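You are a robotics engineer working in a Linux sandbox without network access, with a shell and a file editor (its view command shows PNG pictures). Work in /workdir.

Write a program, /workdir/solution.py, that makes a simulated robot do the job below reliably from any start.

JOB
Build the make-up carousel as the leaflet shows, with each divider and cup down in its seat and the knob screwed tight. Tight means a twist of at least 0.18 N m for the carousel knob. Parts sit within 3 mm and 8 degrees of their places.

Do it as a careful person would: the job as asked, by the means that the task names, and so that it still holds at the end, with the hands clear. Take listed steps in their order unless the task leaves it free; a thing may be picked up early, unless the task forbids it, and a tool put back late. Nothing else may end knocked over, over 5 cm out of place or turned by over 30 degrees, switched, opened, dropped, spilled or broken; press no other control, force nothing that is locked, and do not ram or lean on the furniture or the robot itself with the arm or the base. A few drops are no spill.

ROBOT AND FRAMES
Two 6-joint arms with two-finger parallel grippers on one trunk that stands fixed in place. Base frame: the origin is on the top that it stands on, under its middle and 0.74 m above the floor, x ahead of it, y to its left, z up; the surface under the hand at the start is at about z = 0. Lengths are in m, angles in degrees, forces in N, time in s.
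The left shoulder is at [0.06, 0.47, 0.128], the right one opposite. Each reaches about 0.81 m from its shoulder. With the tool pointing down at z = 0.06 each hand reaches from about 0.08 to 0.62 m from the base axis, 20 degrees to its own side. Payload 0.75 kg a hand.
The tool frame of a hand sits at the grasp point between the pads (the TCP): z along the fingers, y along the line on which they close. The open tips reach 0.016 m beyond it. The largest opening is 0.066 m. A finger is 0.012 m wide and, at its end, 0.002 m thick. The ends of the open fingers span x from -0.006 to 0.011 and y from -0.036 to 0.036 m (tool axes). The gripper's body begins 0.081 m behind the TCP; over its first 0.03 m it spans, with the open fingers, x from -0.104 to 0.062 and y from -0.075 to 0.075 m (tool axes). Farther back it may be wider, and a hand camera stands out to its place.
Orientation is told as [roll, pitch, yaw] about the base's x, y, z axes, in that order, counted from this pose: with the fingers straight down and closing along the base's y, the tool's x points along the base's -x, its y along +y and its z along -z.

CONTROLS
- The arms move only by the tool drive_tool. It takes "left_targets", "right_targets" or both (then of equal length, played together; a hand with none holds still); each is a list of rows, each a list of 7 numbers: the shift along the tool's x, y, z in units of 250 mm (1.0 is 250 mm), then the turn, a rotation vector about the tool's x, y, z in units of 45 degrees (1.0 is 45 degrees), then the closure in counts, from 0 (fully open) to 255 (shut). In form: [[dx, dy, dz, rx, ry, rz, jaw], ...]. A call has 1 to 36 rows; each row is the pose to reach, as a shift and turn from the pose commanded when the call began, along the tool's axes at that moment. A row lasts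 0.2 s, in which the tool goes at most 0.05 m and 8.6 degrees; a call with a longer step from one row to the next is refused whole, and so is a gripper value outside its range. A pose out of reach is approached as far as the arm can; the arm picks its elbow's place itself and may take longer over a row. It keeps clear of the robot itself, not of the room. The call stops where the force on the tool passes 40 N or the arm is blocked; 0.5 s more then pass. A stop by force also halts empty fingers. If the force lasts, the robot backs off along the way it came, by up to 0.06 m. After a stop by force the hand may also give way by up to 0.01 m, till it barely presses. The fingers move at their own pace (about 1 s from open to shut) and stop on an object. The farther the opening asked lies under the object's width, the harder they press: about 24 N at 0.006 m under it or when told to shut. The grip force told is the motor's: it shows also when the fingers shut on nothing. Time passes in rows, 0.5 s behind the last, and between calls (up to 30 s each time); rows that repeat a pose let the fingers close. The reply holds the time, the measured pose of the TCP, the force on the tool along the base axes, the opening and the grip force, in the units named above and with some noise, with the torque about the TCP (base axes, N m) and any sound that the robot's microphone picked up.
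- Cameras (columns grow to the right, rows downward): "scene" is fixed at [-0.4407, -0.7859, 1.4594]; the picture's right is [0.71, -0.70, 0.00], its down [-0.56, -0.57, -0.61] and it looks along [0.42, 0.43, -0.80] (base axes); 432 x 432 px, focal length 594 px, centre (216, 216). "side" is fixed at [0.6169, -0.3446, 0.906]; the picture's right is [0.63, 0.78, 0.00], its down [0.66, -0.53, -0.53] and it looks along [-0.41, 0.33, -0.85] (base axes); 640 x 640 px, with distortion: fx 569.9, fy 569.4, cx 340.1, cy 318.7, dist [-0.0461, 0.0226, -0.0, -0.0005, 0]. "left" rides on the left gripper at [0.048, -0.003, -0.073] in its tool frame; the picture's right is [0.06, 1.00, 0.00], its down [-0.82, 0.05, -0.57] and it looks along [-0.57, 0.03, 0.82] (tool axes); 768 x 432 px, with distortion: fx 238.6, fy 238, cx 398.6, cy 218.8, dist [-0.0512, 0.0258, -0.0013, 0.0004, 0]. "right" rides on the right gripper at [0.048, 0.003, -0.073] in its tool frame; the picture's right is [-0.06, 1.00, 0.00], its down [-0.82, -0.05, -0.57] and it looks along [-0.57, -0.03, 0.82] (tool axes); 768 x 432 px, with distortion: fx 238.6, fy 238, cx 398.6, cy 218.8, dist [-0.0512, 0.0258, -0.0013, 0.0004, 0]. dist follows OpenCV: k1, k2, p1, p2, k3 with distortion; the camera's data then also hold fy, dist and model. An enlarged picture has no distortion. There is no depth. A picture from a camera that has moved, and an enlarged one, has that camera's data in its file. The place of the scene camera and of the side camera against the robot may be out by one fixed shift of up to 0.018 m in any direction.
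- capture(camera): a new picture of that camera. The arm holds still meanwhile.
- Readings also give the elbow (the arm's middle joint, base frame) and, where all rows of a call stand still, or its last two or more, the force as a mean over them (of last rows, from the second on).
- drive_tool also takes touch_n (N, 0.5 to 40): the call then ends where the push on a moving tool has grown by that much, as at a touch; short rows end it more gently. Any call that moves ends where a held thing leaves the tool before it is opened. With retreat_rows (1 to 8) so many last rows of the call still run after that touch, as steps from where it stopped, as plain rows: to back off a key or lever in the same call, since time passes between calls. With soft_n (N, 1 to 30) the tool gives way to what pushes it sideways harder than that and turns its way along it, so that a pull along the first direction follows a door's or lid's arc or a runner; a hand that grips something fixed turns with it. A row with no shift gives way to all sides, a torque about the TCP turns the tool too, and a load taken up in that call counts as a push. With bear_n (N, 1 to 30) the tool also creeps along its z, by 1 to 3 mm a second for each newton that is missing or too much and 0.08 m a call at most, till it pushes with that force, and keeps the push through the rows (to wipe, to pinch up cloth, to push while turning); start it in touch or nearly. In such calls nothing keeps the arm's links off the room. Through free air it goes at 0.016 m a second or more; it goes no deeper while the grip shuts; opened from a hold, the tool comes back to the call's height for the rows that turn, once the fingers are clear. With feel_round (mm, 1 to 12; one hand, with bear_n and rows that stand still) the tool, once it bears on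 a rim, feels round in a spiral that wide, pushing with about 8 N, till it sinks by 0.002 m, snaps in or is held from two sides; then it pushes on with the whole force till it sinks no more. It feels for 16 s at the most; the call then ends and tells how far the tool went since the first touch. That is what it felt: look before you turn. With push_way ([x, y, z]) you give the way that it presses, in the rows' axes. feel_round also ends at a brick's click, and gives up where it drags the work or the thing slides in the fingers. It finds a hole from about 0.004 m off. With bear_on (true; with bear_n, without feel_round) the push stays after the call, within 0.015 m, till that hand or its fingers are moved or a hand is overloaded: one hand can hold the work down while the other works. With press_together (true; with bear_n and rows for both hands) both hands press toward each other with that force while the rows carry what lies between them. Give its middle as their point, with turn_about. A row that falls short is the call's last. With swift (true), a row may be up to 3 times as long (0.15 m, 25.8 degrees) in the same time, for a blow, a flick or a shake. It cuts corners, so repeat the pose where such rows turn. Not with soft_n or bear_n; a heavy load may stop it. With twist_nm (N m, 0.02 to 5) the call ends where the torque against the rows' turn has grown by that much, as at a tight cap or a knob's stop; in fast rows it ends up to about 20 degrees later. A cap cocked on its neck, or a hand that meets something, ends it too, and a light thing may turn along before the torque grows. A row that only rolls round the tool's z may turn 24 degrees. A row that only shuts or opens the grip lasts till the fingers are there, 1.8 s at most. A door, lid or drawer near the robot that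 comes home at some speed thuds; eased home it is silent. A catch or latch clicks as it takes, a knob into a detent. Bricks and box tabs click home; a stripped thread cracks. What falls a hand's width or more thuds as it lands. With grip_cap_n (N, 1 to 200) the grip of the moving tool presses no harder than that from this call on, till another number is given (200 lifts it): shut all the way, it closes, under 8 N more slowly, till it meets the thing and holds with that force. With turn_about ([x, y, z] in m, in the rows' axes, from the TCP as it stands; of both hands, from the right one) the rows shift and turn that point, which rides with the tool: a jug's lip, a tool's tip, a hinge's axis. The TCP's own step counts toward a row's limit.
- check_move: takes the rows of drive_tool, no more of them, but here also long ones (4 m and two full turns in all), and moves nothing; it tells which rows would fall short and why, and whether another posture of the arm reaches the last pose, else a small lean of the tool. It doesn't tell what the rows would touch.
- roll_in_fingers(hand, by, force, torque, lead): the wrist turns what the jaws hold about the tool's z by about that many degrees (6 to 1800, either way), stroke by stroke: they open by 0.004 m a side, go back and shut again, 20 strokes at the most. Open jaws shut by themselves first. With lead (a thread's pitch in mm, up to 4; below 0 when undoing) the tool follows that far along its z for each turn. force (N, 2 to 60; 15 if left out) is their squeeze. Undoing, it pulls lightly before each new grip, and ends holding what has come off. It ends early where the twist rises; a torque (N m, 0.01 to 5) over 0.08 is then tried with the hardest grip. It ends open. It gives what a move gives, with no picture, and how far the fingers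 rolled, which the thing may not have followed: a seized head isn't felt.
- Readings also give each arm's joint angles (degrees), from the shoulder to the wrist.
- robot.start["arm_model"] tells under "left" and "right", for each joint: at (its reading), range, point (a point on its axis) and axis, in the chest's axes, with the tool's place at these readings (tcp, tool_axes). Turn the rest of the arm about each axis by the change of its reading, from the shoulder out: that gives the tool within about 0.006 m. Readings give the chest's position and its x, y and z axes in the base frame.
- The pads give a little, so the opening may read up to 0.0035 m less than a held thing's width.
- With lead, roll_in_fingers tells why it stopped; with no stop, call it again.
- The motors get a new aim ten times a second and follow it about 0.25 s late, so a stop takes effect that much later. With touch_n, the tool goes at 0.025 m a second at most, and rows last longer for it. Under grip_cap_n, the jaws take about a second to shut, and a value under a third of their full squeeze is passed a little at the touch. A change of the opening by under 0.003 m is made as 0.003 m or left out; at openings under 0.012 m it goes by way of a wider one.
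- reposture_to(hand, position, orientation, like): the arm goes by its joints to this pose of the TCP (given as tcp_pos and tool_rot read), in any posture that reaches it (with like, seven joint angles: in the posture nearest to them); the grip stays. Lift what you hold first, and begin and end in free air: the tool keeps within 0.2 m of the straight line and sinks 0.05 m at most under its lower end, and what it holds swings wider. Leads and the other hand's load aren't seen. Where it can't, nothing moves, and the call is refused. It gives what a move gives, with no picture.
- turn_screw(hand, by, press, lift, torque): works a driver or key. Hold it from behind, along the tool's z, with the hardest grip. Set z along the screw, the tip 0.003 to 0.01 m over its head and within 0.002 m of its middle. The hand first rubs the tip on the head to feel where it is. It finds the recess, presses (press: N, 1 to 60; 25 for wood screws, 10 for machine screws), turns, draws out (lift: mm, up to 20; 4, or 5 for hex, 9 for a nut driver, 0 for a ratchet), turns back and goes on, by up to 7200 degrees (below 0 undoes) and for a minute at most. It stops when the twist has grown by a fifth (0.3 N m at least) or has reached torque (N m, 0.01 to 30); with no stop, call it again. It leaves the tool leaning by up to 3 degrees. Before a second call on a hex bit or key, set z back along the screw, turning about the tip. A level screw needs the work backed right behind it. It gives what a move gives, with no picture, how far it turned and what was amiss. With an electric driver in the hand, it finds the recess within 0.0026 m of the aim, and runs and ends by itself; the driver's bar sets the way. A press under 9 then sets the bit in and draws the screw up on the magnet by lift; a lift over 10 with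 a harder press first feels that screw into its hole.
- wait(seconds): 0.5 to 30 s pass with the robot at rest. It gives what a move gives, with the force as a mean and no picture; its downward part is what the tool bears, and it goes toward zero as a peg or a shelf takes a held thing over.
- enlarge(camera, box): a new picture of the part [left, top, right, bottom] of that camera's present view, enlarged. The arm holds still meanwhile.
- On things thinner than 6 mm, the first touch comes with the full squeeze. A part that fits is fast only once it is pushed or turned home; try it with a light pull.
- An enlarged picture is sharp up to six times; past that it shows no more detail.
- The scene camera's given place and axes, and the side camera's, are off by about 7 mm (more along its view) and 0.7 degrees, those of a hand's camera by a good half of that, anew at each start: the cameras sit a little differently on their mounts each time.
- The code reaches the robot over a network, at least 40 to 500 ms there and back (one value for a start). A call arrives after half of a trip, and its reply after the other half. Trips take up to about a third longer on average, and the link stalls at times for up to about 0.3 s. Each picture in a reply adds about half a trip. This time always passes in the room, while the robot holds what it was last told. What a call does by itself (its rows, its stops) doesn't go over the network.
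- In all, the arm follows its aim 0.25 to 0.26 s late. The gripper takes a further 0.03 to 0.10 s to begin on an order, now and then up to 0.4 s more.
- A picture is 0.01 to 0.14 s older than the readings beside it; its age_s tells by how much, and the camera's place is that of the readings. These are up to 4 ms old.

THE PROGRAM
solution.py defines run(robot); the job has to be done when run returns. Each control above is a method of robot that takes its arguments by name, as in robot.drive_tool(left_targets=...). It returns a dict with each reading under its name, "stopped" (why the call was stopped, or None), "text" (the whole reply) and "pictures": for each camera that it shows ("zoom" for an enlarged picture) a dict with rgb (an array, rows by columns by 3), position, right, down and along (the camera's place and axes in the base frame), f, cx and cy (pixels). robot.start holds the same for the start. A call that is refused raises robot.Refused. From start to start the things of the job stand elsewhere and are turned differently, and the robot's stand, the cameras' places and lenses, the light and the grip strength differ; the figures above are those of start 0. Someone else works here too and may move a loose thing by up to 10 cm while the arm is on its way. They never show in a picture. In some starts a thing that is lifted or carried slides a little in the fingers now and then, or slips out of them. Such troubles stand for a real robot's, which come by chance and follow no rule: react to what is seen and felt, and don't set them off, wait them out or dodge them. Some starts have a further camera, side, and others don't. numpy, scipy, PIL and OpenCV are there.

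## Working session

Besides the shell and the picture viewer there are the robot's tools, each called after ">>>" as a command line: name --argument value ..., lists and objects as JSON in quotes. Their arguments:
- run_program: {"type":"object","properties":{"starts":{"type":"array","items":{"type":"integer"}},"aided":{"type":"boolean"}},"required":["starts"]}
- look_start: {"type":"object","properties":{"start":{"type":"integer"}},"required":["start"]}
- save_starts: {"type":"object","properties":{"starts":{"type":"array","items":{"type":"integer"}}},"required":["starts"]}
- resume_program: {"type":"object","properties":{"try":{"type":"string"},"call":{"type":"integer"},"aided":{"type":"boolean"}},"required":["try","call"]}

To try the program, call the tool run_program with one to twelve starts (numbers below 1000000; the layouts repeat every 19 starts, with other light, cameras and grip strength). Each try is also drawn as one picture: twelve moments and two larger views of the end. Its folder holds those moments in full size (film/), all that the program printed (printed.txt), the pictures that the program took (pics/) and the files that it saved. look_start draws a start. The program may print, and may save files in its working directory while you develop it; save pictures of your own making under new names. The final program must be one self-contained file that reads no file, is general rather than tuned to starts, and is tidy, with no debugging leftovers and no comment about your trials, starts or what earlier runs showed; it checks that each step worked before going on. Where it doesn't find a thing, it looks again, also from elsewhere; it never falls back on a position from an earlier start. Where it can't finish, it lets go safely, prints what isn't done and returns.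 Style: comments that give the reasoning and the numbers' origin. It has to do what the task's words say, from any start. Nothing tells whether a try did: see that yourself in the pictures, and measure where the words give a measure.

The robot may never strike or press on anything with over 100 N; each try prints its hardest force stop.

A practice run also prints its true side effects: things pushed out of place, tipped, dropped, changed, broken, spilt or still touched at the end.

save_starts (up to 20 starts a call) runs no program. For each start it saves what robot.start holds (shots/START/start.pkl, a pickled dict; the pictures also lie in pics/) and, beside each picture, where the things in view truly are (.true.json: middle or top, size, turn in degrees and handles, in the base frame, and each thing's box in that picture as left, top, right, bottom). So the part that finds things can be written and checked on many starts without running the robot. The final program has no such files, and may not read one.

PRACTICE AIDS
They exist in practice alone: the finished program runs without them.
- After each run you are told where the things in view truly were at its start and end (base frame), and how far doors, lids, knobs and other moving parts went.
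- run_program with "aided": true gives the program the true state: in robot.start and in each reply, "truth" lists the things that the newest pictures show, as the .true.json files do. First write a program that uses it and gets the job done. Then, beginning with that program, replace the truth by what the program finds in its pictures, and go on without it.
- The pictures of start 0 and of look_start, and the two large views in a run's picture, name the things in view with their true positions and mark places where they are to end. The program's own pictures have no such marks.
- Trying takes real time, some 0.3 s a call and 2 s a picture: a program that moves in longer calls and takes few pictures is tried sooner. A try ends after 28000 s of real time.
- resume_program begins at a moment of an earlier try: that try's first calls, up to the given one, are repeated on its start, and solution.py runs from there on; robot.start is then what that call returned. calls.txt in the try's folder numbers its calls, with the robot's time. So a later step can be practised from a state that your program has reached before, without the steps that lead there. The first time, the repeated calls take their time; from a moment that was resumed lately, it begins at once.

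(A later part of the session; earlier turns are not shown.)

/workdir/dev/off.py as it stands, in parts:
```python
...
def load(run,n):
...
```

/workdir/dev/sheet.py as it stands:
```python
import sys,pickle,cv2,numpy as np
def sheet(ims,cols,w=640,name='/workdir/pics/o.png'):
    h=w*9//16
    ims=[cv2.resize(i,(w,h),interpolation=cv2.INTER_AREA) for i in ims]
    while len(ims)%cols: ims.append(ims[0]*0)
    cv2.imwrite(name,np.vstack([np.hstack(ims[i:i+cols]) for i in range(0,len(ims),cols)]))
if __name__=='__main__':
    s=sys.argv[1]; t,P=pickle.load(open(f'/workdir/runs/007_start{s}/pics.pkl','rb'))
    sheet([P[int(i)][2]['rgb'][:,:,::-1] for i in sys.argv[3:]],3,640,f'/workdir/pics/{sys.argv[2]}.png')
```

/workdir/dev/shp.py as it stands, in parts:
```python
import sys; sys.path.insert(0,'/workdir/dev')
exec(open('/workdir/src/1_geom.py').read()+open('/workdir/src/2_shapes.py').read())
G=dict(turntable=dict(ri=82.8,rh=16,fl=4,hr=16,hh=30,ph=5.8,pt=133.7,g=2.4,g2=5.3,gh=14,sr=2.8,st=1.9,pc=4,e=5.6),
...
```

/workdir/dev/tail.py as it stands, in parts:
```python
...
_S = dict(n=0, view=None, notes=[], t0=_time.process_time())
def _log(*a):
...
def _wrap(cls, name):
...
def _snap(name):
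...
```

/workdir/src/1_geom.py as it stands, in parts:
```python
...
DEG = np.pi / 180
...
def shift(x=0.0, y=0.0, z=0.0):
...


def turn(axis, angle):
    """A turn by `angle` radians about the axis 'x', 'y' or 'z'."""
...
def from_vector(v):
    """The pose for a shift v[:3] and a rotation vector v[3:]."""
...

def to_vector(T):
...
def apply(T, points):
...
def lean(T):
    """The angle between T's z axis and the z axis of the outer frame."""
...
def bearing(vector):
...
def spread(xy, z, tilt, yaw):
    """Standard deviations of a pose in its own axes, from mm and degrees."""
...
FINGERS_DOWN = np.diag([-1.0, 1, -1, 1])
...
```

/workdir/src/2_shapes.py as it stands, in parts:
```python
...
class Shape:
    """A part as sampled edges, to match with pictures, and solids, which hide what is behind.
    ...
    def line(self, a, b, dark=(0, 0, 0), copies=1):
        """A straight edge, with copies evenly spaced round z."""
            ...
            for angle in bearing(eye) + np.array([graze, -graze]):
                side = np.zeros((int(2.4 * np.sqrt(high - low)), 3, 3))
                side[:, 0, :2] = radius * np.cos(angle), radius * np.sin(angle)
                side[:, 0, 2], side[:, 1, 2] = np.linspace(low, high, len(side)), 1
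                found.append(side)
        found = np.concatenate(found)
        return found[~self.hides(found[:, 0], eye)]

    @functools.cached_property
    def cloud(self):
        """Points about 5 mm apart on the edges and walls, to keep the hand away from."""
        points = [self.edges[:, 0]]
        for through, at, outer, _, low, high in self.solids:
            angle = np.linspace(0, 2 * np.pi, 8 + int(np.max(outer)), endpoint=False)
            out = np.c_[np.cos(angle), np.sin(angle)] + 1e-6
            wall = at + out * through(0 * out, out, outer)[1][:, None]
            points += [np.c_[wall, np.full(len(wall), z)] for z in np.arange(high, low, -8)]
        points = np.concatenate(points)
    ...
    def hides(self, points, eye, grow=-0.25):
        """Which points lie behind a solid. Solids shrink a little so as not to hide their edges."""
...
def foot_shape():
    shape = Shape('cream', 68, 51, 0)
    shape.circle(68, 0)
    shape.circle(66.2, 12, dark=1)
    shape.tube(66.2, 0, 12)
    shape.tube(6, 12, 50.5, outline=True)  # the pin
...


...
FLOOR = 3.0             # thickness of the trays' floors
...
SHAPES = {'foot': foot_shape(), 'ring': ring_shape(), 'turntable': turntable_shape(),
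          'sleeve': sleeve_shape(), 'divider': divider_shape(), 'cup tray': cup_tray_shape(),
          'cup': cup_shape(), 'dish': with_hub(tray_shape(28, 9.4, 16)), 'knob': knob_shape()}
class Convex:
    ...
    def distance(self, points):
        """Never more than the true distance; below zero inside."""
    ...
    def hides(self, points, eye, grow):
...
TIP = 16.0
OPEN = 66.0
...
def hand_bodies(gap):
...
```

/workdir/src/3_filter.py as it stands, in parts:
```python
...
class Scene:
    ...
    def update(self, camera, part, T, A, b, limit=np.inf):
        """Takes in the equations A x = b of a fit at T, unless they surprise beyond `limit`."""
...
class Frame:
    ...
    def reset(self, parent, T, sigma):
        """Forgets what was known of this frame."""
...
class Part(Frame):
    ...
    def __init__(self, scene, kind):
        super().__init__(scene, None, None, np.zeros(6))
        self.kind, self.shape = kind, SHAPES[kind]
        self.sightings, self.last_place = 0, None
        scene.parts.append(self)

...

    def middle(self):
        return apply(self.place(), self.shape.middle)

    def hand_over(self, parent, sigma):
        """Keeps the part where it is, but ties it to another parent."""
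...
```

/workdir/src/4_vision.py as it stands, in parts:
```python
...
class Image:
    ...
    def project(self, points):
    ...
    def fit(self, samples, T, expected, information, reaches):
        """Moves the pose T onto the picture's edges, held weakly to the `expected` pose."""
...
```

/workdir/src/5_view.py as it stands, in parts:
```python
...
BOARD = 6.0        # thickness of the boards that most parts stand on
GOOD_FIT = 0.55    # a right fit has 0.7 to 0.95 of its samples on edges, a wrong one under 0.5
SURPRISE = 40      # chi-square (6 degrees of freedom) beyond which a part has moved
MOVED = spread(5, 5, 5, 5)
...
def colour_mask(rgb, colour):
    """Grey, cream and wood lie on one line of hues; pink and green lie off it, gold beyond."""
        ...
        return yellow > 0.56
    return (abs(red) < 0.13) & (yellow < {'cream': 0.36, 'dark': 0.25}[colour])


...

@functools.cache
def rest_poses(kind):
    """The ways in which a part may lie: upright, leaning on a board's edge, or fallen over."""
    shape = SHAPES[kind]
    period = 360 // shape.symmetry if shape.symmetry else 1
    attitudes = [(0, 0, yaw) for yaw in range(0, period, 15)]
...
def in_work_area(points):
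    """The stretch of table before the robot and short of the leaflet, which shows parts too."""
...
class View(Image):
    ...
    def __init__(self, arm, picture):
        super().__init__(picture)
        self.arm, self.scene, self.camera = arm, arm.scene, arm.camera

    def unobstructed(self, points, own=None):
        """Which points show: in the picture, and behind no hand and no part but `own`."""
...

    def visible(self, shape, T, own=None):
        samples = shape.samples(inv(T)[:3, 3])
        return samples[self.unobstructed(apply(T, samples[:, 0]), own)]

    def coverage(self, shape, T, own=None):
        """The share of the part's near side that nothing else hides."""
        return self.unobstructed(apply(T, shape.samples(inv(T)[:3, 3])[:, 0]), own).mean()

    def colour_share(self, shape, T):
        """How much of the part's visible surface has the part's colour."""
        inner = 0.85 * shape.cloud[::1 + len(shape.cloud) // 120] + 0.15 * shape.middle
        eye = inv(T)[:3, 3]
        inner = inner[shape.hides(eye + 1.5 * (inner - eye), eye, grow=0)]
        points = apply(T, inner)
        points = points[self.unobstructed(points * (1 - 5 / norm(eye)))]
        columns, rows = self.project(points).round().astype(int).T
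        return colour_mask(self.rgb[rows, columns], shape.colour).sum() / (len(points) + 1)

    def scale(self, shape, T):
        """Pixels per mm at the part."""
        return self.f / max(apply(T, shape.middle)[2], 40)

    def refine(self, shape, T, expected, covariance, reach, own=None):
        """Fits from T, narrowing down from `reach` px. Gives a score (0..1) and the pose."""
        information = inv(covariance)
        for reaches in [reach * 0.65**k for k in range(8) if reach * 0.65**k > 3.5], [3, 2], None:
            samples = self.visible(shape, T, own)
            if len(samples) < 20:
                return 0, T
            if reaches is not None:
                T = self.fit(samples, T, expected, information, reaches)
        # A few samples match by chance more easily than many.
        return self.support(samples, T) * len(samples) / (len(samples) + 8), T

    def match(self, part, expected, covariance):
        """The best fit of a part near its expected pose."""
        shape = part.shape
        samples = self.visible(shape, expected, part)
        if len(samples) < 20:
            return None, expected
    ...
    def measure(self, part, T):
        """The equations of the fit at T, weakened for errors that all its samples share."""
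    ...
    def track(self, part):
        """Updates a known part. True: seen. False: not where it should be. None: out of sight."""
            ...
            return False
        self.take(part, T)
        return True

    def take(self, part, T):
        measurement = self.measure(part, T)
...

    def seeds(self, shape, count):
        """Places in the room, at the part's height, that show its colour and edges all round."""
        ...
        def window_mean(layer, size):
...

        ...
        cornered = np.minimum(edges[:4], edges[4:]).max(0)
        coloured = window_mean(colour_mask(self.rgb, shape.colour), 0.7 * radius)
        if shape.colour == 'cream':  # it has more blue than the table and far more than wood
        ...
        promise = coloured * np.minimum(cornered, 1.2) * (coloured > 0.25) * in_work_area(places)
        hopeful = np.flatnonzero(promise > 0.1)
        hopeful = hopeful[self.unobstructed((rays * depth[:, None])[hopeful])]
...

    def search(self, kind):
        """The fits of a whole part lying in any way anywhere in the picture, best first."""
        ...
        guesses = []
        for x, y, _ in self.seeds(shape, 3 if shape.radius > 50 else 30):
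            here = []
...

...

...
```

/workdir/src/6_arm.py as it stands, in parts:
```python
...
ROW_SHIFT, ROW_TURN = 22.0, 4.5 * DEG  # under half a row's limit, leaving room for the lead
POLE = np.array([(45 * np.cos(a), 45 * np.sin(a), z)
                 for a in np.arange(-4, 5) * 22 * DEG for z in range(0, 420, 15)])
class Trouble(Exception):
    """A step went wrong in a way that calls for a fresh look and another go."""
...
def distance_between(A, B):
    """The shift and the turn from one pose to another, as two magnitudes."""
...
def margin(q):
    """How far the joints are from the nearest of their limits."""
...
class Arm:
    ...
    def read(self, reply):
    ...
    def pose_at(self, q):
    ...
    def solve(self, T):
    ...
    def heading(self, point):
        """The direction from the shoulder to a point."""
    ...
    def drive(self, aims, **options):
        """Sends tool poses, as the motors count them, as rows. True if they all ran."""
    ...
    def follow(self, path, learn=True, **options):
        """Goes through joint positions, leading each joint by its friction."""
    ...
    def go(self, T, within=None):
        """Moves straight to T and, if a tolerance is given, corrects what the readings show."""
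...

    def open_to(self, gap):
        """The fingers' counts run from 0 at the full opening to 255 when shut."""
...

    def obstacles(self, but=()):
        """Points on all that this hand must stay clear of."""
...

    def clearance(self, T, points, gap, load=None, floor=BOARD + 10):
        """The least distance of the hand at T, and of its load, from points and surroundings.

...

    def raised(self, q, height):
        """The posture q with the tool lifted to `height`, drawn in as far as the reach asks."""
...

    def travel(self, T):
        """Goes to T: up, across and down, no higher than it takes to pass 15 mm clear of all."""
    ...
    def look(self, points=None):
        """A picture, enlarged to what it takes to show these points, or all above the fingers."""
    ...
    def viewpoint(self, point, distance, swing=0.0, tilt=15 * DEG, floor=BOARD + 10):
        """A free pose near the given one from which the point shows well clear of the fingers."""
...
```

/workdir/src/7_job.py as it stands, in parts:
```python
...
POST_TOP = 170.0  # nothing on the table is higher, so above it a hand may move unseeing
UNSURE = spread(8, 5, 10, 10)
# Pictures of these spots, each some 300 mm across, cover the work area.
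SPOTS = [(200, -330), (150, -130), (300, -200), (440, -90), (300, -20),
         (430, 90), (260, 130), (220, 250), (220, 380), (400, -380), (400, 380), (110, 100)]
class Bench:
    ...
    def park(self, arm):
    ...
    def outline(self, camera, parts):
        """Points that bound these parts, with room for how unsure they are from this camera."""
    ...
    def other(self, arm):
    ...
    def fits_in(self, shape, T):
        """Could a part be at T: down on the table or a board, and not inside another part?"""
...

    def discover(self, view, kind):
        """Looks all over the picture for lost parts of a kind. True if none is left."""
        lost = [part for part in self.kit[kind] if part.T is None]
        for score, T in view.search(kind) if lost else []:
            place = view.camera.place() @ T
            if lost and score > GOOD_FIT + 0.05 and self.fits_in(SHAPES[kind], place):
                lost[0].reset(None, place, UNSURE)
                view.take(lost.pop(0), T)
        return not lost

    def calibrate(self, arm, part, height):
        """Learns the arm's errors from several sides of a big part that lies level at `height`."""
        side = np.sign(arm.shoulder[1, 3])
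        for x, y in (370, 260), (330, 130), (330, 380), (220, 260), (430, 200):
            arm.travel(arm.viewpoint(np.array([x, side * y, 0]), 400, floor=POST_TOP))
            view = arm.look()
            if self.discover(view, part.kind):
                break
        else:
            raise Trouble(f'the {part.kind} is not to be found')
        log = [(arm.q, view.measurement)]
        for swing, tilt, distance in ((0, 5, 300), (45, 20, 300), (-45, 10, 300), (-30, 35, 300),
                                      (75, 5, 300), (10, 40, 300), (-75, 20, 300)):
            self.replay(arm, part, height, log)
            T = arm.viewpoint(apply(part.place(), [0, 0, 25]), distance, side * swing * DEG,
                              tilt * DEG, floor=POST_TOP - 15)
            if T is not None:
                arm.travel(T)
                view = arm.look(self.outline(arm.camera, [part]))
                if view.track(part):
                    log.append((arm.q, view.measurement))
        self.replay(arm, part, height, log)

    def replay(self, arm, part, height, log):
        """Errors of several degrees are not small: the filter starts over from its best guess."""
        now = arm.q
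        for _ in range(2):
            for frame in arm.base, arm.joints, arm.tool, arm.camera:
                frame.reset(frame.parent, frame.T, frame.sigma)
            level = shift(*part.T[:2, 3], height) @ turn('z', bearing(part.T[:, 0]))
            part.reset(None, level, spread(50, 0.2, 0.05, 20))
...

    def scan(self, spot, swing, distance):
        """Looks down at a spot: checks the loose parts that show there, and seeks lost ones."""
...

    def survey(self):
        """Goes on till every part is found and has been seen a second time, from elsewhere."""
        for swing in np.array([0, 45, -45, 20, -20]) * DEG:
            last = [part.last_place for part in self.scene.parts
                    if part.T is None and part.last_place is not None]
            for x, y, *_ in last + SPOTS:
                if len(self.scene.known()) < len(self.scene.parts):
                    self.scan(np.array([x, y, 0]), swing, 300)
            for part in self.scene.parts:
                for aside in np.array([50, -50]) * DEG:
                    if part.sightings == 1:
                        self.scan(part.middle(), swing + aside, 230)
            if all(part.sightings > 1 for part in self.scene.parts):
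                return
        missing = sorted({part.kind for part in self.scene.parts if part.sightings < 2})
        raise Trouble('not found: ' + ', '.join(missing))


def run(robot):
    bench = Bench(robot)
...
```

View /workdir/pics/o.png

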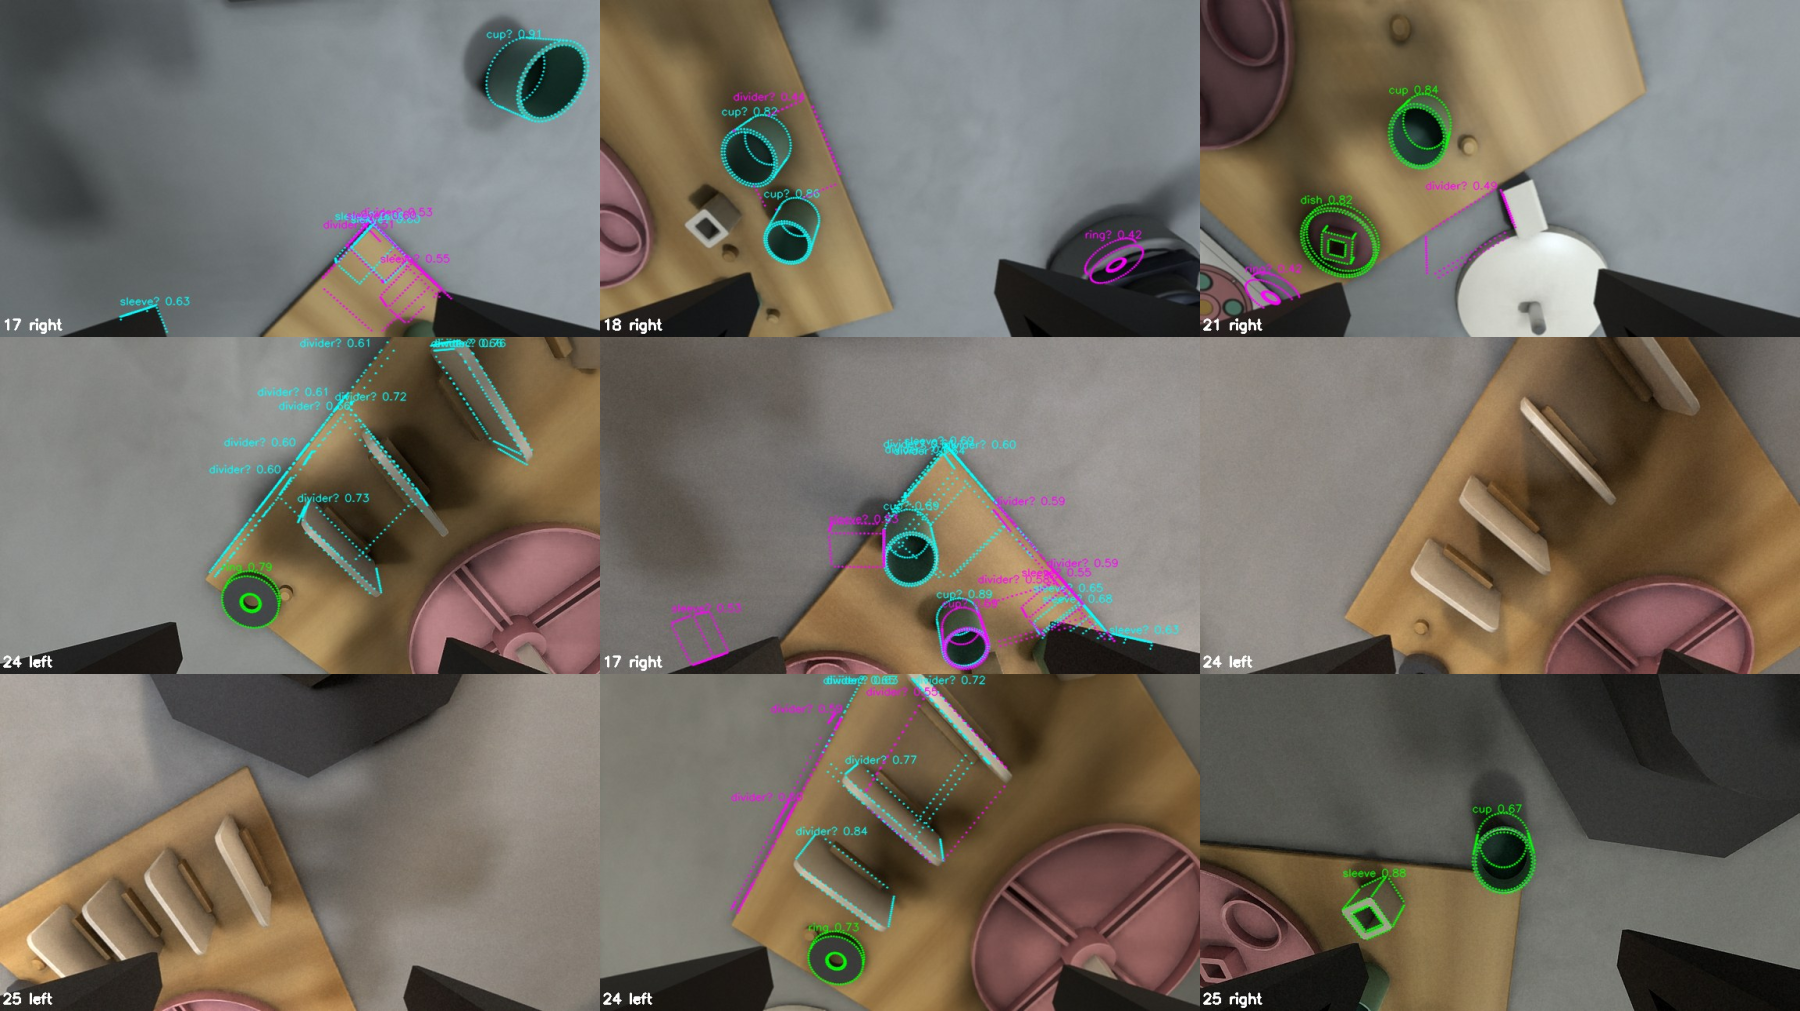

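```bash
cd /workdir && rm pics/o.png; grep -A12 Traceback runs/012_start24/dev.log | tail -7 | cut -c1-150; ls runs/012_start28/pics | grep zoom.png | tr '\n' ' '; grep -o "view .* call [0-9]*" runs/012_start28/dev.log | awk '{printf "%s ", $6}'
```

```text
                       ~~~~~~~~~~^^^^^^^^^^^^^^^^^^^^^^^^^^^^^
  File "solution.py", line 1203, in scan
    view = arm.look(spot + 0.45 * distance * np.r_[np.eye(3)[:2], -np.eye(3)[:2]])
  File "solution.py", line 1064, in look
    return View(self, picture)
  File "solution.py", line 1256, in <lambda>
    orig = getattr(cls, name); setattr(cls, name, lambda *a, **k: f(orig, *a, **k))
005_zoom.png 007_zoom.png 011_zoom.png 016_zoom.png 019_zoom.png 025_zoom.png 028_zoom.png 033_zoom.png 039_zoom.png 041_zoom.png 046_zoom.png 050_zoom.png 053_zoom.png 059_zoom.png 062_zoom.png 066_zoom.png 070_zoom.png 3 5 8 11 13 17 19 22 26 28 31 34 36 40 42 45 
```

```bash
cd /workdir/dev && cat > t20.py <<'E'
from off import *
from sheet import sheet
import glob
ims=[]
for run,n in (('5',21),('5',24),('4',17),('4',25),('3',24),('6',20),('1',19),('0',20)):
    f=sorted(glob.glob(f'/workdir/runs/011_start{run}/pics/*_zoom.png'))[n-1]
    raw=cv2.imread(f); rgb=cv2.GaussianBlur(raw[:,:,::-1].astype(np.float32),(0,0),.7); ims.append(raw)
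    blue=rgb[...,2]; k=cv2.getStructuringElement(cv2.MORPH_RECT,(75,75)); bg=cv2.morphologyEx(cv2.GaussianBlur(blue,(0,0),2),cv2.MORPH_OPEN,k)
    bg=cv2.medianBlur(blue.astype(np.uint8),111).astype(np.float32)
    m=colour_mask(rgb,'cream'); r=blue/(bg+3)
    ims.append(np.dstack([m*90,(r>1.35)*m*255,(r>1.17)*m*255]).astype(np.uint8))
sheet(ims,4,420)
E
python3 t20.py
```

```text
(no output)
```

View /workdir/pics/o.png

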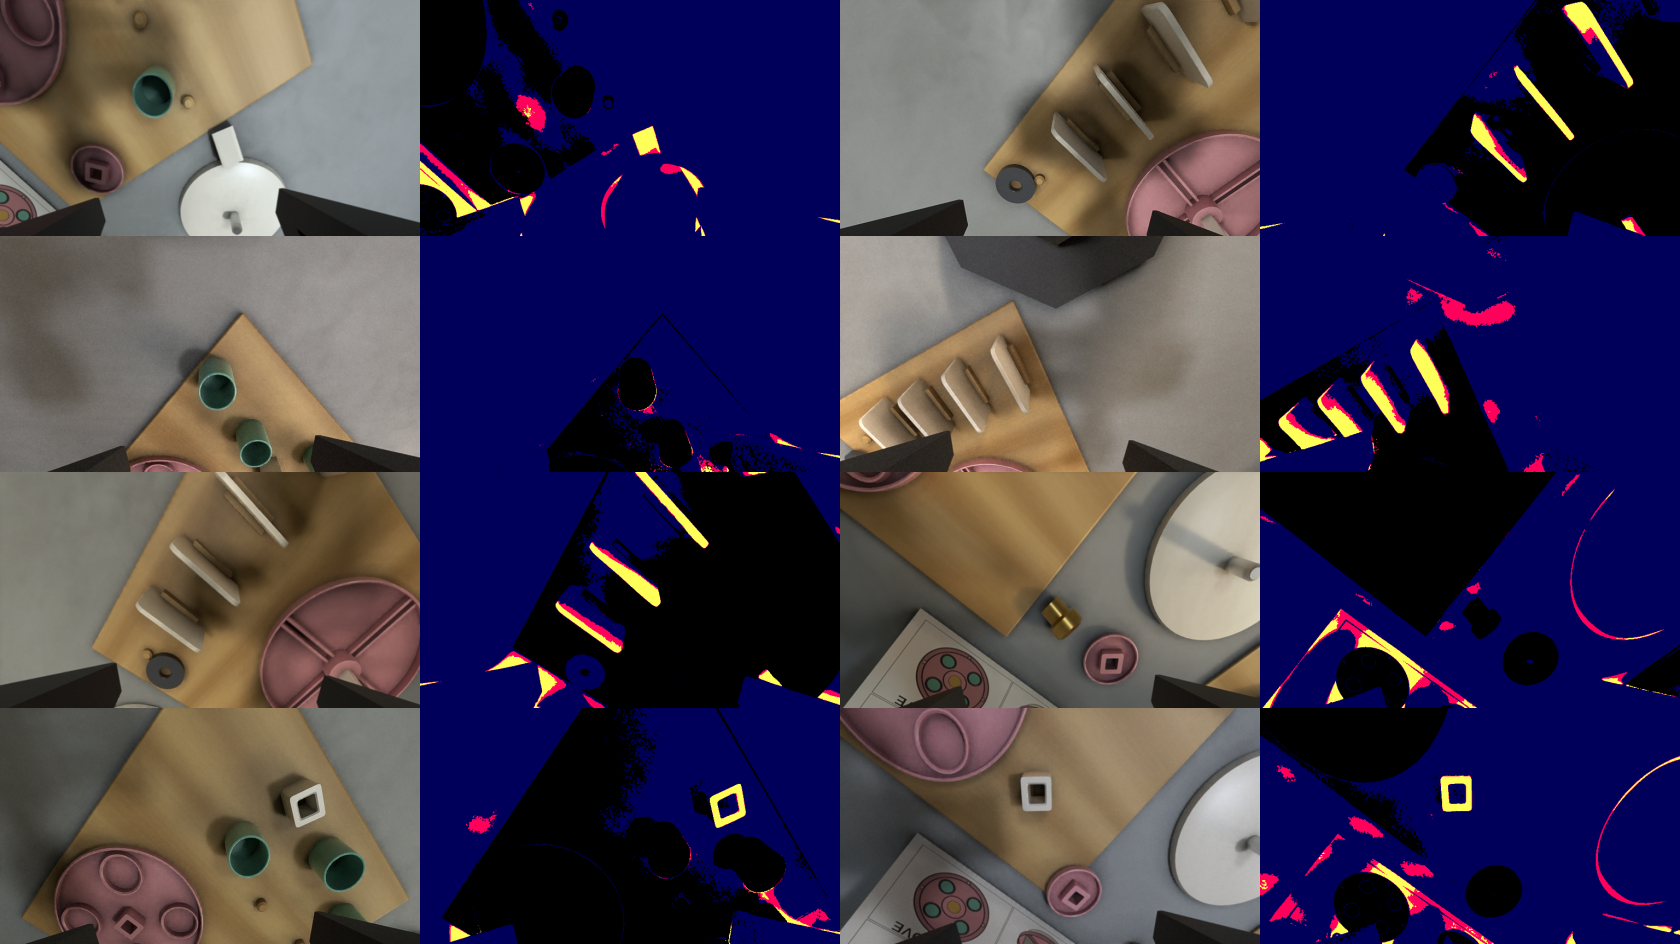

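```bash
cd /workdir && python3 - <<'E'
def edit(p,*pairs):
    s=open(p).read()
    for a,b in pairs:
        if isinstance(a,tuple):
            i=s.index(a[0]); j=s.index(a[1],i) if a[1] else len(s); s=s[:i]+b+s[j:]
        else:
            assert a in s,(p,a); s=s.replace(a,b)
    open(p,'w').write(s)
open('dev/ed.py','w').write('''def edit(p,*pairs):
    p='/workdir/'+p; s=open(p).read()
    for a,b in pairs:
        if isinstance(a,tuple):
            i=s.index(a[0]); j=s.index(a[1],i) if a[1] else len(s); s=s[:i]+b+s[j:]
        else:
            assert a in s,(p,a); s=s.replace(a,b)
    open(p,'w').write(s)
''')
edit('src/2_shapes.py',("shape = Shape('cream', 68, 51, 0)","shape = Shape('white', 68, 51, 0)"))
edit('src/3_filter.py',
(("        self.sightings, self.last_place = 0, None","    def middle"),'''        self.trust = 0  # the sum of the scores of its fits
        self.last_place = None
        scene.parts.append(self)

    def loosen(self, sigma):
        """A round part's turn about its axis neither shows nor matters, so it stays as it is."""
        super().loosen(sigma if self.shape.symmetry else np.r_[sigma[:5], 0])

    def lose(self):
        self.trust, self.last_place = 0, self.middle()
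        self.reset(None, None, np.zeros(6))

'''),
('''        super().__init__(scene, None, None, np.zeros(6))
        self.kind, self.shape = kind, SHAPES[kind]
''','''        self.kind, self.shape = kind, SHAPES[kind]
        super().__init__(scene, None, None, np.zeros(6))
'''))
edit('src/5_view.py',
("(yellow < {'cream': 0.36, 'dark': 0.25}[colour])","(yellow < (0.25 if colour == 'dark' else 0.36))"),
(("    def visible(self","    def scale("),'''    def visible(self, shape, T, own=None):
        samples, place = shape.samples(inv(T)[:3, 3]), self.camera.place() @ T
        if shape is SHAPES['divider'] and place[2, 3] < 20 and lean(place) < 30 * DEG:
            samples = samples[samples[:, 0, 2] > 10]  # the rails on its board hide the rest
        return samples[self.unobstructed(apply(T, samples[:, 0]), own)]

    def coverage(self, shape, T, own=None):
        """The share of the part's near side that nothing else hides."""
        return self.unobstructed(apply(T, shape.samples(inv(T)[:3, 3])[:, 0]), own).mean()

    @functools.cached_property
    def bright(self):
        """Cream that faces up has far more blue than the table and the wood round it."""
        blue = self.rgb[..., 2]
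        window = int(np.clip(10 * self.f / self.camera.place()[2, 3], 10, 40)) * 2 + 1
        around = cv2.resize(cv2.medianBlur(blue[::4, ::4].astype(np.uint8), window), self.size)
        return colour_mask(self.rgb, 'cream') & (blue > 1.22 * around + 3)

    def colour_share(self, shape, T):
        """How much of the part's visible surface has the part's colour."""
        eye = inv(T)[:3, 3]
        if shape.colour == 'cream':
            heights = apply(self.camera.place() @ T, shape.cloud)[:, 2]
            points = shape.cloud[heights > heights.max() - 4]
            mask = cv2.dilate(self.bright.astype(np.uint8), np.ones((5, 5)))
        else:
            points = 0.85 * shape.cloud[::1 + len(shape.cloud) // 120] + 0.15 * shape.middle
            points = points[shape.hides(eye + 1.5 * (points - eye), eye, grow=0)]
            mask = colour_mask(self.rgb, shape.colour)
        points = apply(T, points)
        points = points[self.unobstructed(points * (1 - 5 / norm(eye)))]
        columns, rows = self.project(points).round().astype(int).T
        return mask[rows, columns].sum() / (len(points) + 1)

    @functools.cache
    def mask(self, colour):
        return self.bright if colour == 'cream' else colour_mask(self.rgb, colour)

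'''),
('''    @functools.cache
    def mask(self, colour):
        return self.bright if colour == 'cream' else colour_mask(self.rgb, colour)

''','''    def mask(self, colour):
        if colour not in self.masks:
            self.masks[colour] = colour_mask(self.rgb, colour)
            if colour == 'cream':  # facing up, it has far more blue than table or wood round it
                blue = self.rgb[..., 2]
                half = int(np.clip(10 * self.f / self.camera.place()[2, 3], 10, 40))
                around = cv2.medianBlur(blue[::4, ::4].astype(np.uint8), 2 * half + 1)
                self.masks[colour] &= blue > 1.22 * cv2.resize(around, self.size) + 3
        return self.masks[colour]

'''),
(("    @functools.cached_property\n    def bright","    def colour_share"),""),
("            mask = cv2.dilate(self.bright.astype(np.uint8), np.ones((5, 5)))","            mask = cv2.dilate(mask.astype(np.uint8), np.ones((5, 5)))"),
("            mask = colour_mask(self.rgb, shape.colour)\n",""),
("        eye = inv(T)[:3, 3]\n        if shape.colour == 'cream':","        eye, mask = inv(T)[:3, 3], self.mask(shape.colour)\n        if shape.colour == 'cream':"),
("arm, arm.scene, arm.camera\n","arm, arm.scene, arm.camera\n        self.masks = {}\n"),
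(("        coloured = window_mean(colour","        hopeful = np.flat"),'''        coloured = window_mean(self.mask(shape.colour), 0.7 * radius)
        coloured *= 3 if shape.colour == 'cream' else 1  # only its narrow top face counts
        promise = coloured * np.minimum(cornered, 1.2) * (coloured > 0.25) * in_work_area(places)
'''),
("        self.take(part, T)\n        return True\n","        self.take(part, T, score)\n        return True\n"),
(("    def take(self","    def seeds"),'''    def take(self, part, T, score):
        self.measurement = self.measure(part, T)
        self.surprised = not self.scene.update(self.camera, part, *self.measurement, SURPRISE)
        if self.surprised:
            part.loosen(MOVED)
            self.scene.update(self.camera, part, *self.measurement)
        part.trust += score

'''),
("shape.radius > 50 else 30","shape.radius > 50 else 20"))
edit('src/7_job.py',
(("    def discover(self","    def replay("),'''    def discover(self, view, kind):
        """Seeks parts of a kind all over the picture. Better fits oust unconfirmed ones."""
        if min(part.trust for part in self.kit[kind]) > CONFIRMED:
            return
        for score, T in view.search(kind):
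            part, place = min(self.kit[kind], key=lambda part: part.trust), view.camera.place() @ T
            if score > max(part.trust, GOOD_FIT + 0.05) and self.fits_in(part.shape, place):
                part.reset(None, place, UNSURE)
                part.trust = 0
                view.take(part, T, score)

    def calibrate(self, arm, part):
        """Learns the arm's errors from several sides of a big part that lies level on a board."""
        side = np.sign(arm.shoulder[1, 3])
        for x, y in 2 * [(370, 260), (330, 130), (330, 380), (220, 260), (430, 200)]:
            arm.travel(arm.viewpoint(np.array([x, side * y, 0]), 400, floor=POST_TOP))
            view = arm.look()
            self.discover(view, part.kind)
            if part.T is not None:
                if self.circle(arm, part, [(arm.q, view.measurement)]):
                    return
                part.lose()
        raise Trouble(f'the {part.kind} is not to be found')

    def circle(self, arm, part, log):
        """Adds views from all round to the log. False if the part has been moved meanwhile."""
        side = np.sign(arm.shoulder[1, 3])
        for swing, tilt in (0, 5), (45, 20), (-45, 10), (-30, 35), (75, 5), (10, 40), (-75, 20):
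            self.replay(arm, part, log)
            T = arm.viewpoint(apply(part.place(), [0, 0, 25]), 300, side * swing * DEG, tilt * DEG,
                              floor=POST_TOP - 15)
            if T is not None:
                arm.travel(T)
                view = arm.look(self.outline(arm.camera, [part]))
                if not view.track(part) or view.surprised:
                    return False
                log.append((arm.q, view.measurement))
        self.replay(arm, part, log)
        return True

'''),
("def replay(self, arm, part, height, log)","def replay(self, arm, part, log)"),
("shift(*part.T[:2, 3], height)","shift(*part.T[:2, 3], BOARD)"),
("UNSURE = spread(8, 5, 10, 10)\n","UNSURE = spread(8, 5, 10, 10)\nCONFIRMED = 1.1   # the trust in a part that has fitted in two pictures\n"),
(("    def survey(",None),'''    def survey(self):
        """Goes on till every part is found and has been seen a second time, from elsewhere."""
        def doubtful():
            return [part for part in self.scene.parts if part.trust < CONFIRMED]

        for swing in np.array([0, 45, -45, 20, -20]) * DEG:
            for spot in [part.last_place for part in doubtful() if part.last_place is not None]:
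                self.scan(spot * [1, 1, 0], swing, 300)
            for x, y in SPOTS:
                if min(part.trust for part in self.scene.parts) < GOOD_FIT + 0.15:
                    self.scan(np.array([x, y, 0]), swing, 300)
            for aside in np.array([50, -50]) * DEG:
                for part in doubtful():
                    if 0 < part.trust < CONFIRMED:
                        self.scan(part.middle(), swing + aside, 230)
            if not doubtful():
                return
        raise Trouble('not found: ' + ', '.join(sorted({part.kind for part in doubtful()})))
'''))
edit('src/6_arm.py',
(("    def clearance(","    def raised("),'''    def clearance(self, T, points, gap, load=None, floor=PEG_TOP):
        """The least distance of the hand at T, and of its load, from points and surroundings.

        A lower floor than the pegs' tops counts for the fingers alone. The leaflet rises from
        x = 500 and leans away from the robot.
        """
        points = apply(inv(T), points)
        points = points[norm(points - [0, 0, -50], axis=1) < (240 if load else 160)]
        least = 40.0
        for body, offset in hand_bodies(gap):
            x, _, z = apply(T, body.corners + offset).T
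            least = min(least, z.min() - (floor if offset.any() else max(floor, PEG_TOP)),
                        (510 + 0.4 * z - x).min(), body.distance(points - offset).min(initial=40))
        if load:
            hull = load.shape.hull
            least = min(least, apply(T @ load.T, hull.corners)[:, 2].min() - floor,
                        hull.distance(apply(inv(load.T), points)).min(initial=least))
        return least

'''),
("floor=BOARD + 10):","floor=PEG_TOP):"),
("POLE = np.array","PEG_TOP = BOARD + 10                   # the pegs and rails on the boards\nPOLE = np.array"),
(("    def open_to(","    def obstacles("),'''    def creep(self, T, step, lag):
        """Moves to T in short steps. False if the tool falls `lag` mm behind, as at a touch."""
        start = self.tool.place()
        way = to_vector(inv(start) @ T)
        count = 1 + int(norm(way[:3]) / step)
        for k in range(1, count + 1):
            aim = start @ from_vector(way * k / count)
            self.follow(self.line(aim), learn=False)
            if (inv(self.tool.place()) @ aim)[:3, 3] @ way[:3] > lag * norm(way[:3]):
                return False
        return True

    def open_to(self, gap):
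        """The fingers' counts run from 0 at the full opening to 255 when shut."""
        self.jaw = float(np.clip(255 * (1 - gap / OPEN), 0, 255))
        self.drive([self.command] * 2)

'''))
E
cat > src/8_build.py <<'E'


# ---------------------------------------------------------------------------
# Picking parts up and seating them
# ---------------------------------------------------------------------------

# Where a part is held: its width there, the height on its axis, and how far the tips go past that.
GRIPS = {'ring': (42, 5.3, 1), 'turntable': (12, 115, 4), 'sleeve': (22, 25, 4),
         'divider': (4, 48, 5), 'cup tray': (22, 12, 3), 'cup': (32, 35, 4), 'dish': (22, 10.5, 3),
         'knob': (30, 23, 3)}
SPARE = 12.0   # by how much the fingers open wider than the part
BACK = 45.0    # the straight stretch before and after a grip
IN_HAND = spread(1, 0.7, 2, 2)
STUD_TIP, POST_END = 146.0, 133.0  # on the turntable


def grip_pose(kind, tilt):
    """The tool's pose in the part's frame, leaning by `tilt` toward the part's -x."""
    _, height, past = GRIPS[kind]
    return shift(z=height) @ turn('y', -tilt) @ FINGERS_DOWN @ shift(z=past - TIP)


def symmetries(shape):
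    count = shape.symmetry or 24
    return [turn('z', 2 * np.pi * k / count) for k in range(count)]


class Seat:
    """A place T on a parent part.

    Higher than `free` above it, the part can go sideways; from `entry` down it is a close fit.
    """

    def __init__(self, parent, T, free, entry):
        self.parent, self.T, self.free, self.entry = parent, T, free, entry
        self.part = None

    def place(self):
        return self.parent.place() @ self.T


class Fitter(Bench):
    """Puts parts in their seats."""

    def ease(self, arm, poses, points, gap, floor=PEG_TOP):
        """How comfortable these tool poses are: up to about 2, and below 0 if they won't do."""
        joints = [arm.solve(T) for T in poses]
        reach = min(margin(q) for q in joints) / DEG
        if reach < 1.5:
            return -1
        room = min(arm.clearance(T, points, gap, floor=floor) for T in poses)
        if room < 1.5:
            return -1
        twist = abs(joints[0][3]) + abs(joints[0][5]) / 2
        return max(0, min(room, 10) / 10 + min(reach, 14) / 14 - 0.2 * twist)

    def best_pick(self, arm, part, grip):
        """The easiest of the like grips on a part: its ease, and the tool's pose on the part."""
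        points, gap = arm.obstacles(), GRIPS[part.kind][0] + SPARE
        ground = apply(part.place(), part.shape.cloud)[:, 2].min()
        options = []
        for hold in (like @ grip for like in symmetries(part.shape)):
            T = part.place() @ hold
            ease = self.ease(arm, [T, T @ shift(z=-BACK), shift(z=BACK) @ T], points, gap, ground - 1)
            options.append((ease - abs(T[2, 1]), hold))
        return max(options, key=lambda option: option[0])

    def best_seat(self, arm, part, grip, seats):
        """The easiest way to seat a part held by `grip`: its ease, the seat and the part's turn."""
        points, gap = arm.obstacles(but=[part]), GRIPS[part.kind][0] + SPARE
        options = []
        for seat, like in itertools.product(seats, symmetries(part.shape)):
            T = seat.place() @ like @ grip
            poses = [T, T @ shift(z=-BACK), shift(z=seat.free + 15) @ T]
            options.append((self.ease(arm, poses, points, gap, floor=0), seat, like))
        return max(options, key=lambda option: option[0])

    def plan(self, parts, seats):
        """The arm, part and grip that suit best both where the part lies and where it goes."""
        best = 0, None
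        for arm, tilt in itertools.product(self.scene.arms, range(10, 61, 10)):
            grip = grip_pose(parts[0].kind, tilt * DEG)
            seating = None
            for part in parts:
                picking, hold = self.best_pick(arm, part, grip)
                if picking > best[0]:
                    seating = seating or self.best_seat(arm, part, grip, seats)
                    ease = min(picking, seating[0]) * (1 - abs(tilt - 25) / 100)
                    best = max(best, (ease, (arm, part, hold)), key=lambda option: option[0])
        return best[1]

    def observe(self, arm, parts):
        view = arm.look(self.outline(arm.camera, parts))
        return [view.track(part) for part in parts]

    def fetch(self, arm, part, hold):
        width = GRIPS[part.kind][0]
        self.park(self.other(arm))
        arm.open_to(width + SPARE)
        arm.travel(part.place() @ hold @ shift(z=-BACK))
        for back in 24, 0:
            if not self.observe(arm, [part])[0]:
                part.lose()
                raise Trouble(f'the {part.kind} has been moved')
            if back:
                arm.go(part.place() @ hold @ shift(z=-back), within=0.7)
        if not arm.creep(part.place() @ hold, 6, 3):
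            raise Trouble(f'something is in the way of the grip on the {part.kind}')
        arm.go(part.place() @ hold, within=0.6)
        self.observe(arm, [part])
        arm.open_to(0)
        if not width - 4.5 < arm.gap < width + 2:
            raise Trouble(f'the fingers missed the {part.kind}')
        part.hand_over(arm.tool, IN_HAND)
        arm.held = part
        arm.go(shift(z=BACK) @ arm.tool.place())
        self.observe(arm, [part])

    def watch(self, arm):
        """Takes the free hand's camera to where it sees the whole carousel from the side."""
        T = arm.viewpoint(apply(self.foot.place(), [0, 0, 90]), 310, tilt=35 * DEG)
        if T is not None and distance_between(T, arm.tool.place())[0] > 20:
            arm.travel(T)

    def check(self, part, seat):
        """Both cameras look at a part and its seat."""
        part.loosen(spread(0.2, 0.2, 0.4, 0.4))
        seat.parent.loosen(spread(0.2, 0.05, 0.05, 1))
        return [self.observe(arm, [seat.parent, part]) for arm in self.scene.arms]

    def insert(self, arm, part, seat, like):
        def goal(height):
            return seat.place() @ shift(z=height) @ like @ inv(part.T)

        def miss():
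            return to_vector(inv(seat.place() @ like) @ part.place())

        arm.travel(goal(seat.free + 14))
        self.watch(self.other(arm))
        self.check(part, seat)
        arm.go(goal(seat.free + 5), within=0.7)
        for _ in range(3):
            for _ in range(2):
                self.check(part, seat)
                arm.go(goal(seat.entry + 2.5), within=0.4)
            if arm.creep(goal(seat.entry - 6), 1.5, 4):
                self.check(part, seat)
                arm.creep(goal(min(3, seat.entry - 7)), 8, 6)
                arm.creep(goal(-3), 1.5, 5)
            self.check(part, seat)
            if miss()[2] < 1:
                return
            arm.go(goal(seat.entry + 4))
        raise Trouble(f'the {part.kind} does not go in')

    def release(self, arm, part, seat):
        part.hand_over(seat.parent, IN_HAND)
        arm.held = None
        arm.open_to(GRIPS[part.kind][0] + SPARE)
        arm.go(arm.tool.place() @ shift(z=-BACK))

    def mount(self, kind, seats):
        parts = [part for part in self.kit[kind] if part.parent is None]
        seats = [seat for seat in seats if seat.part is None]
        plan = self.plan(parts, seats)
        if plan is None:
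            raise Trouble(f'no way to seat a {kind}')
        arm, part, hold = plan
        self.fetch(arm, part, hold)
        _, seat, like = self.best_seat(arm, part, inv(part.T), seats)
        self.insert(arm, part, seat, like)
        self.release(arm, part, seat)
        self.check(part, seat)
        seat.part = part


def run(robot):
    bench = Fitter(robot)
    bench.park(bench.right)
    bench.calibrate(bench.left, bench.turntable)
    bench.park(bench.left)
    bench.calibrate(bench.right, bench.tray)
    bench.survey()
    foot, turntable = bench.foot, bench.turntable
    bench.mount('ring', [Seat(foot, shift(z=12), 39, 39)])
    yaw = bench.left.heading(foot.middle()) + 45 * DEG - bearing(foot.place()[:, 0])
    bench.mount('turntable', [Seat(foot, shift(z=21) @ turn('z', yaw), 30, 30)])
    bench.mount('sleeve', [Seat(turntable, shift(z=30), STUD_TIP - 30, POST_END - 30)])
    slots = [Seat(turntable, like @ shift(49.5, 0, FLOOR), 27, 11)
             for like in symmetries(turntable.shape)]
    for _ in range(2):
        bench.mount('divider', slots)
E
cat >> dev/tail.py <<'E'
def _rel():
    c = _S.get('ins')
    if not c: return ''
    part, seat, like = c
    return f"miss {to_vector(inv(seat.place() @ like) @ part.place()) / spread(1, 1, 1, 1)}"
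@_wrap(Arm, 'follow')
def _(o, self, path, *a, **k):
    try: o(self, path, *a, **k)
    finally:
        e = self.tool.place()[:3, 3] - self.pose_at(path[-1])[:3, 3]
        _log(f"   move {_S['calls']} {self.side} n={len(path)} at {self.tool.place()[:3, 3].round(1)} err {e} F {self.reply[self.side + '_force']} gap {self.gap:.1f}", _rel() if self.held else '')
@_wrap(Arm, 'open_to')
def _(o, self, gap):
    o(self, gap); _log(f"   jaw {_S['calls']} {self.side} {gap:.1f} -> {self.gap:.1f} grip {self.reply[self.side + '_gripper_force']}")
@_wrap(Fitter, 'insert')
def _(o, self, arm, part, seat, like):
    _S['ins'] = part, seat, like; _log('== insert', part.kind, 'in hand', to_vector(part.T @ _S['hold']) / spread(1, 1, 1, 1)); return o(self, arm, part, seat, like)
@_wrap(Fitter, 'check')
def _(o, self, *a):
    r = o(self, *a); _log('   CHECK', r, _rel()); return r
@_wrap(Fitter, 'fetch')
def _(o, self, arm, part, hold, *a):
    _S['ins'] = None; _S['hold'] = hold; T = part.place() @ hold
    _log('== fetch', part.kind, arm.side, part.middle().round(), f'tilt {180 - lean(hold) / DEG:.0f} q', (arm.solve(T) / DEG).round()); return o(self, arm, part, hold, *a)
@_wrap(Fitter, 'mount')
def _(o, self, kind, *a):
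    _snap(f"m{_S['calls']}"); _log('== mount', kind, 'call', _S['calls']); return o(self, kind, *a)
@_wrap(Trouble, '__init__')
def _(o, self, *a): _log('!! TROUBLE', *a); o(self, *a)
E
./build.sh
```

```text
(no output)
```

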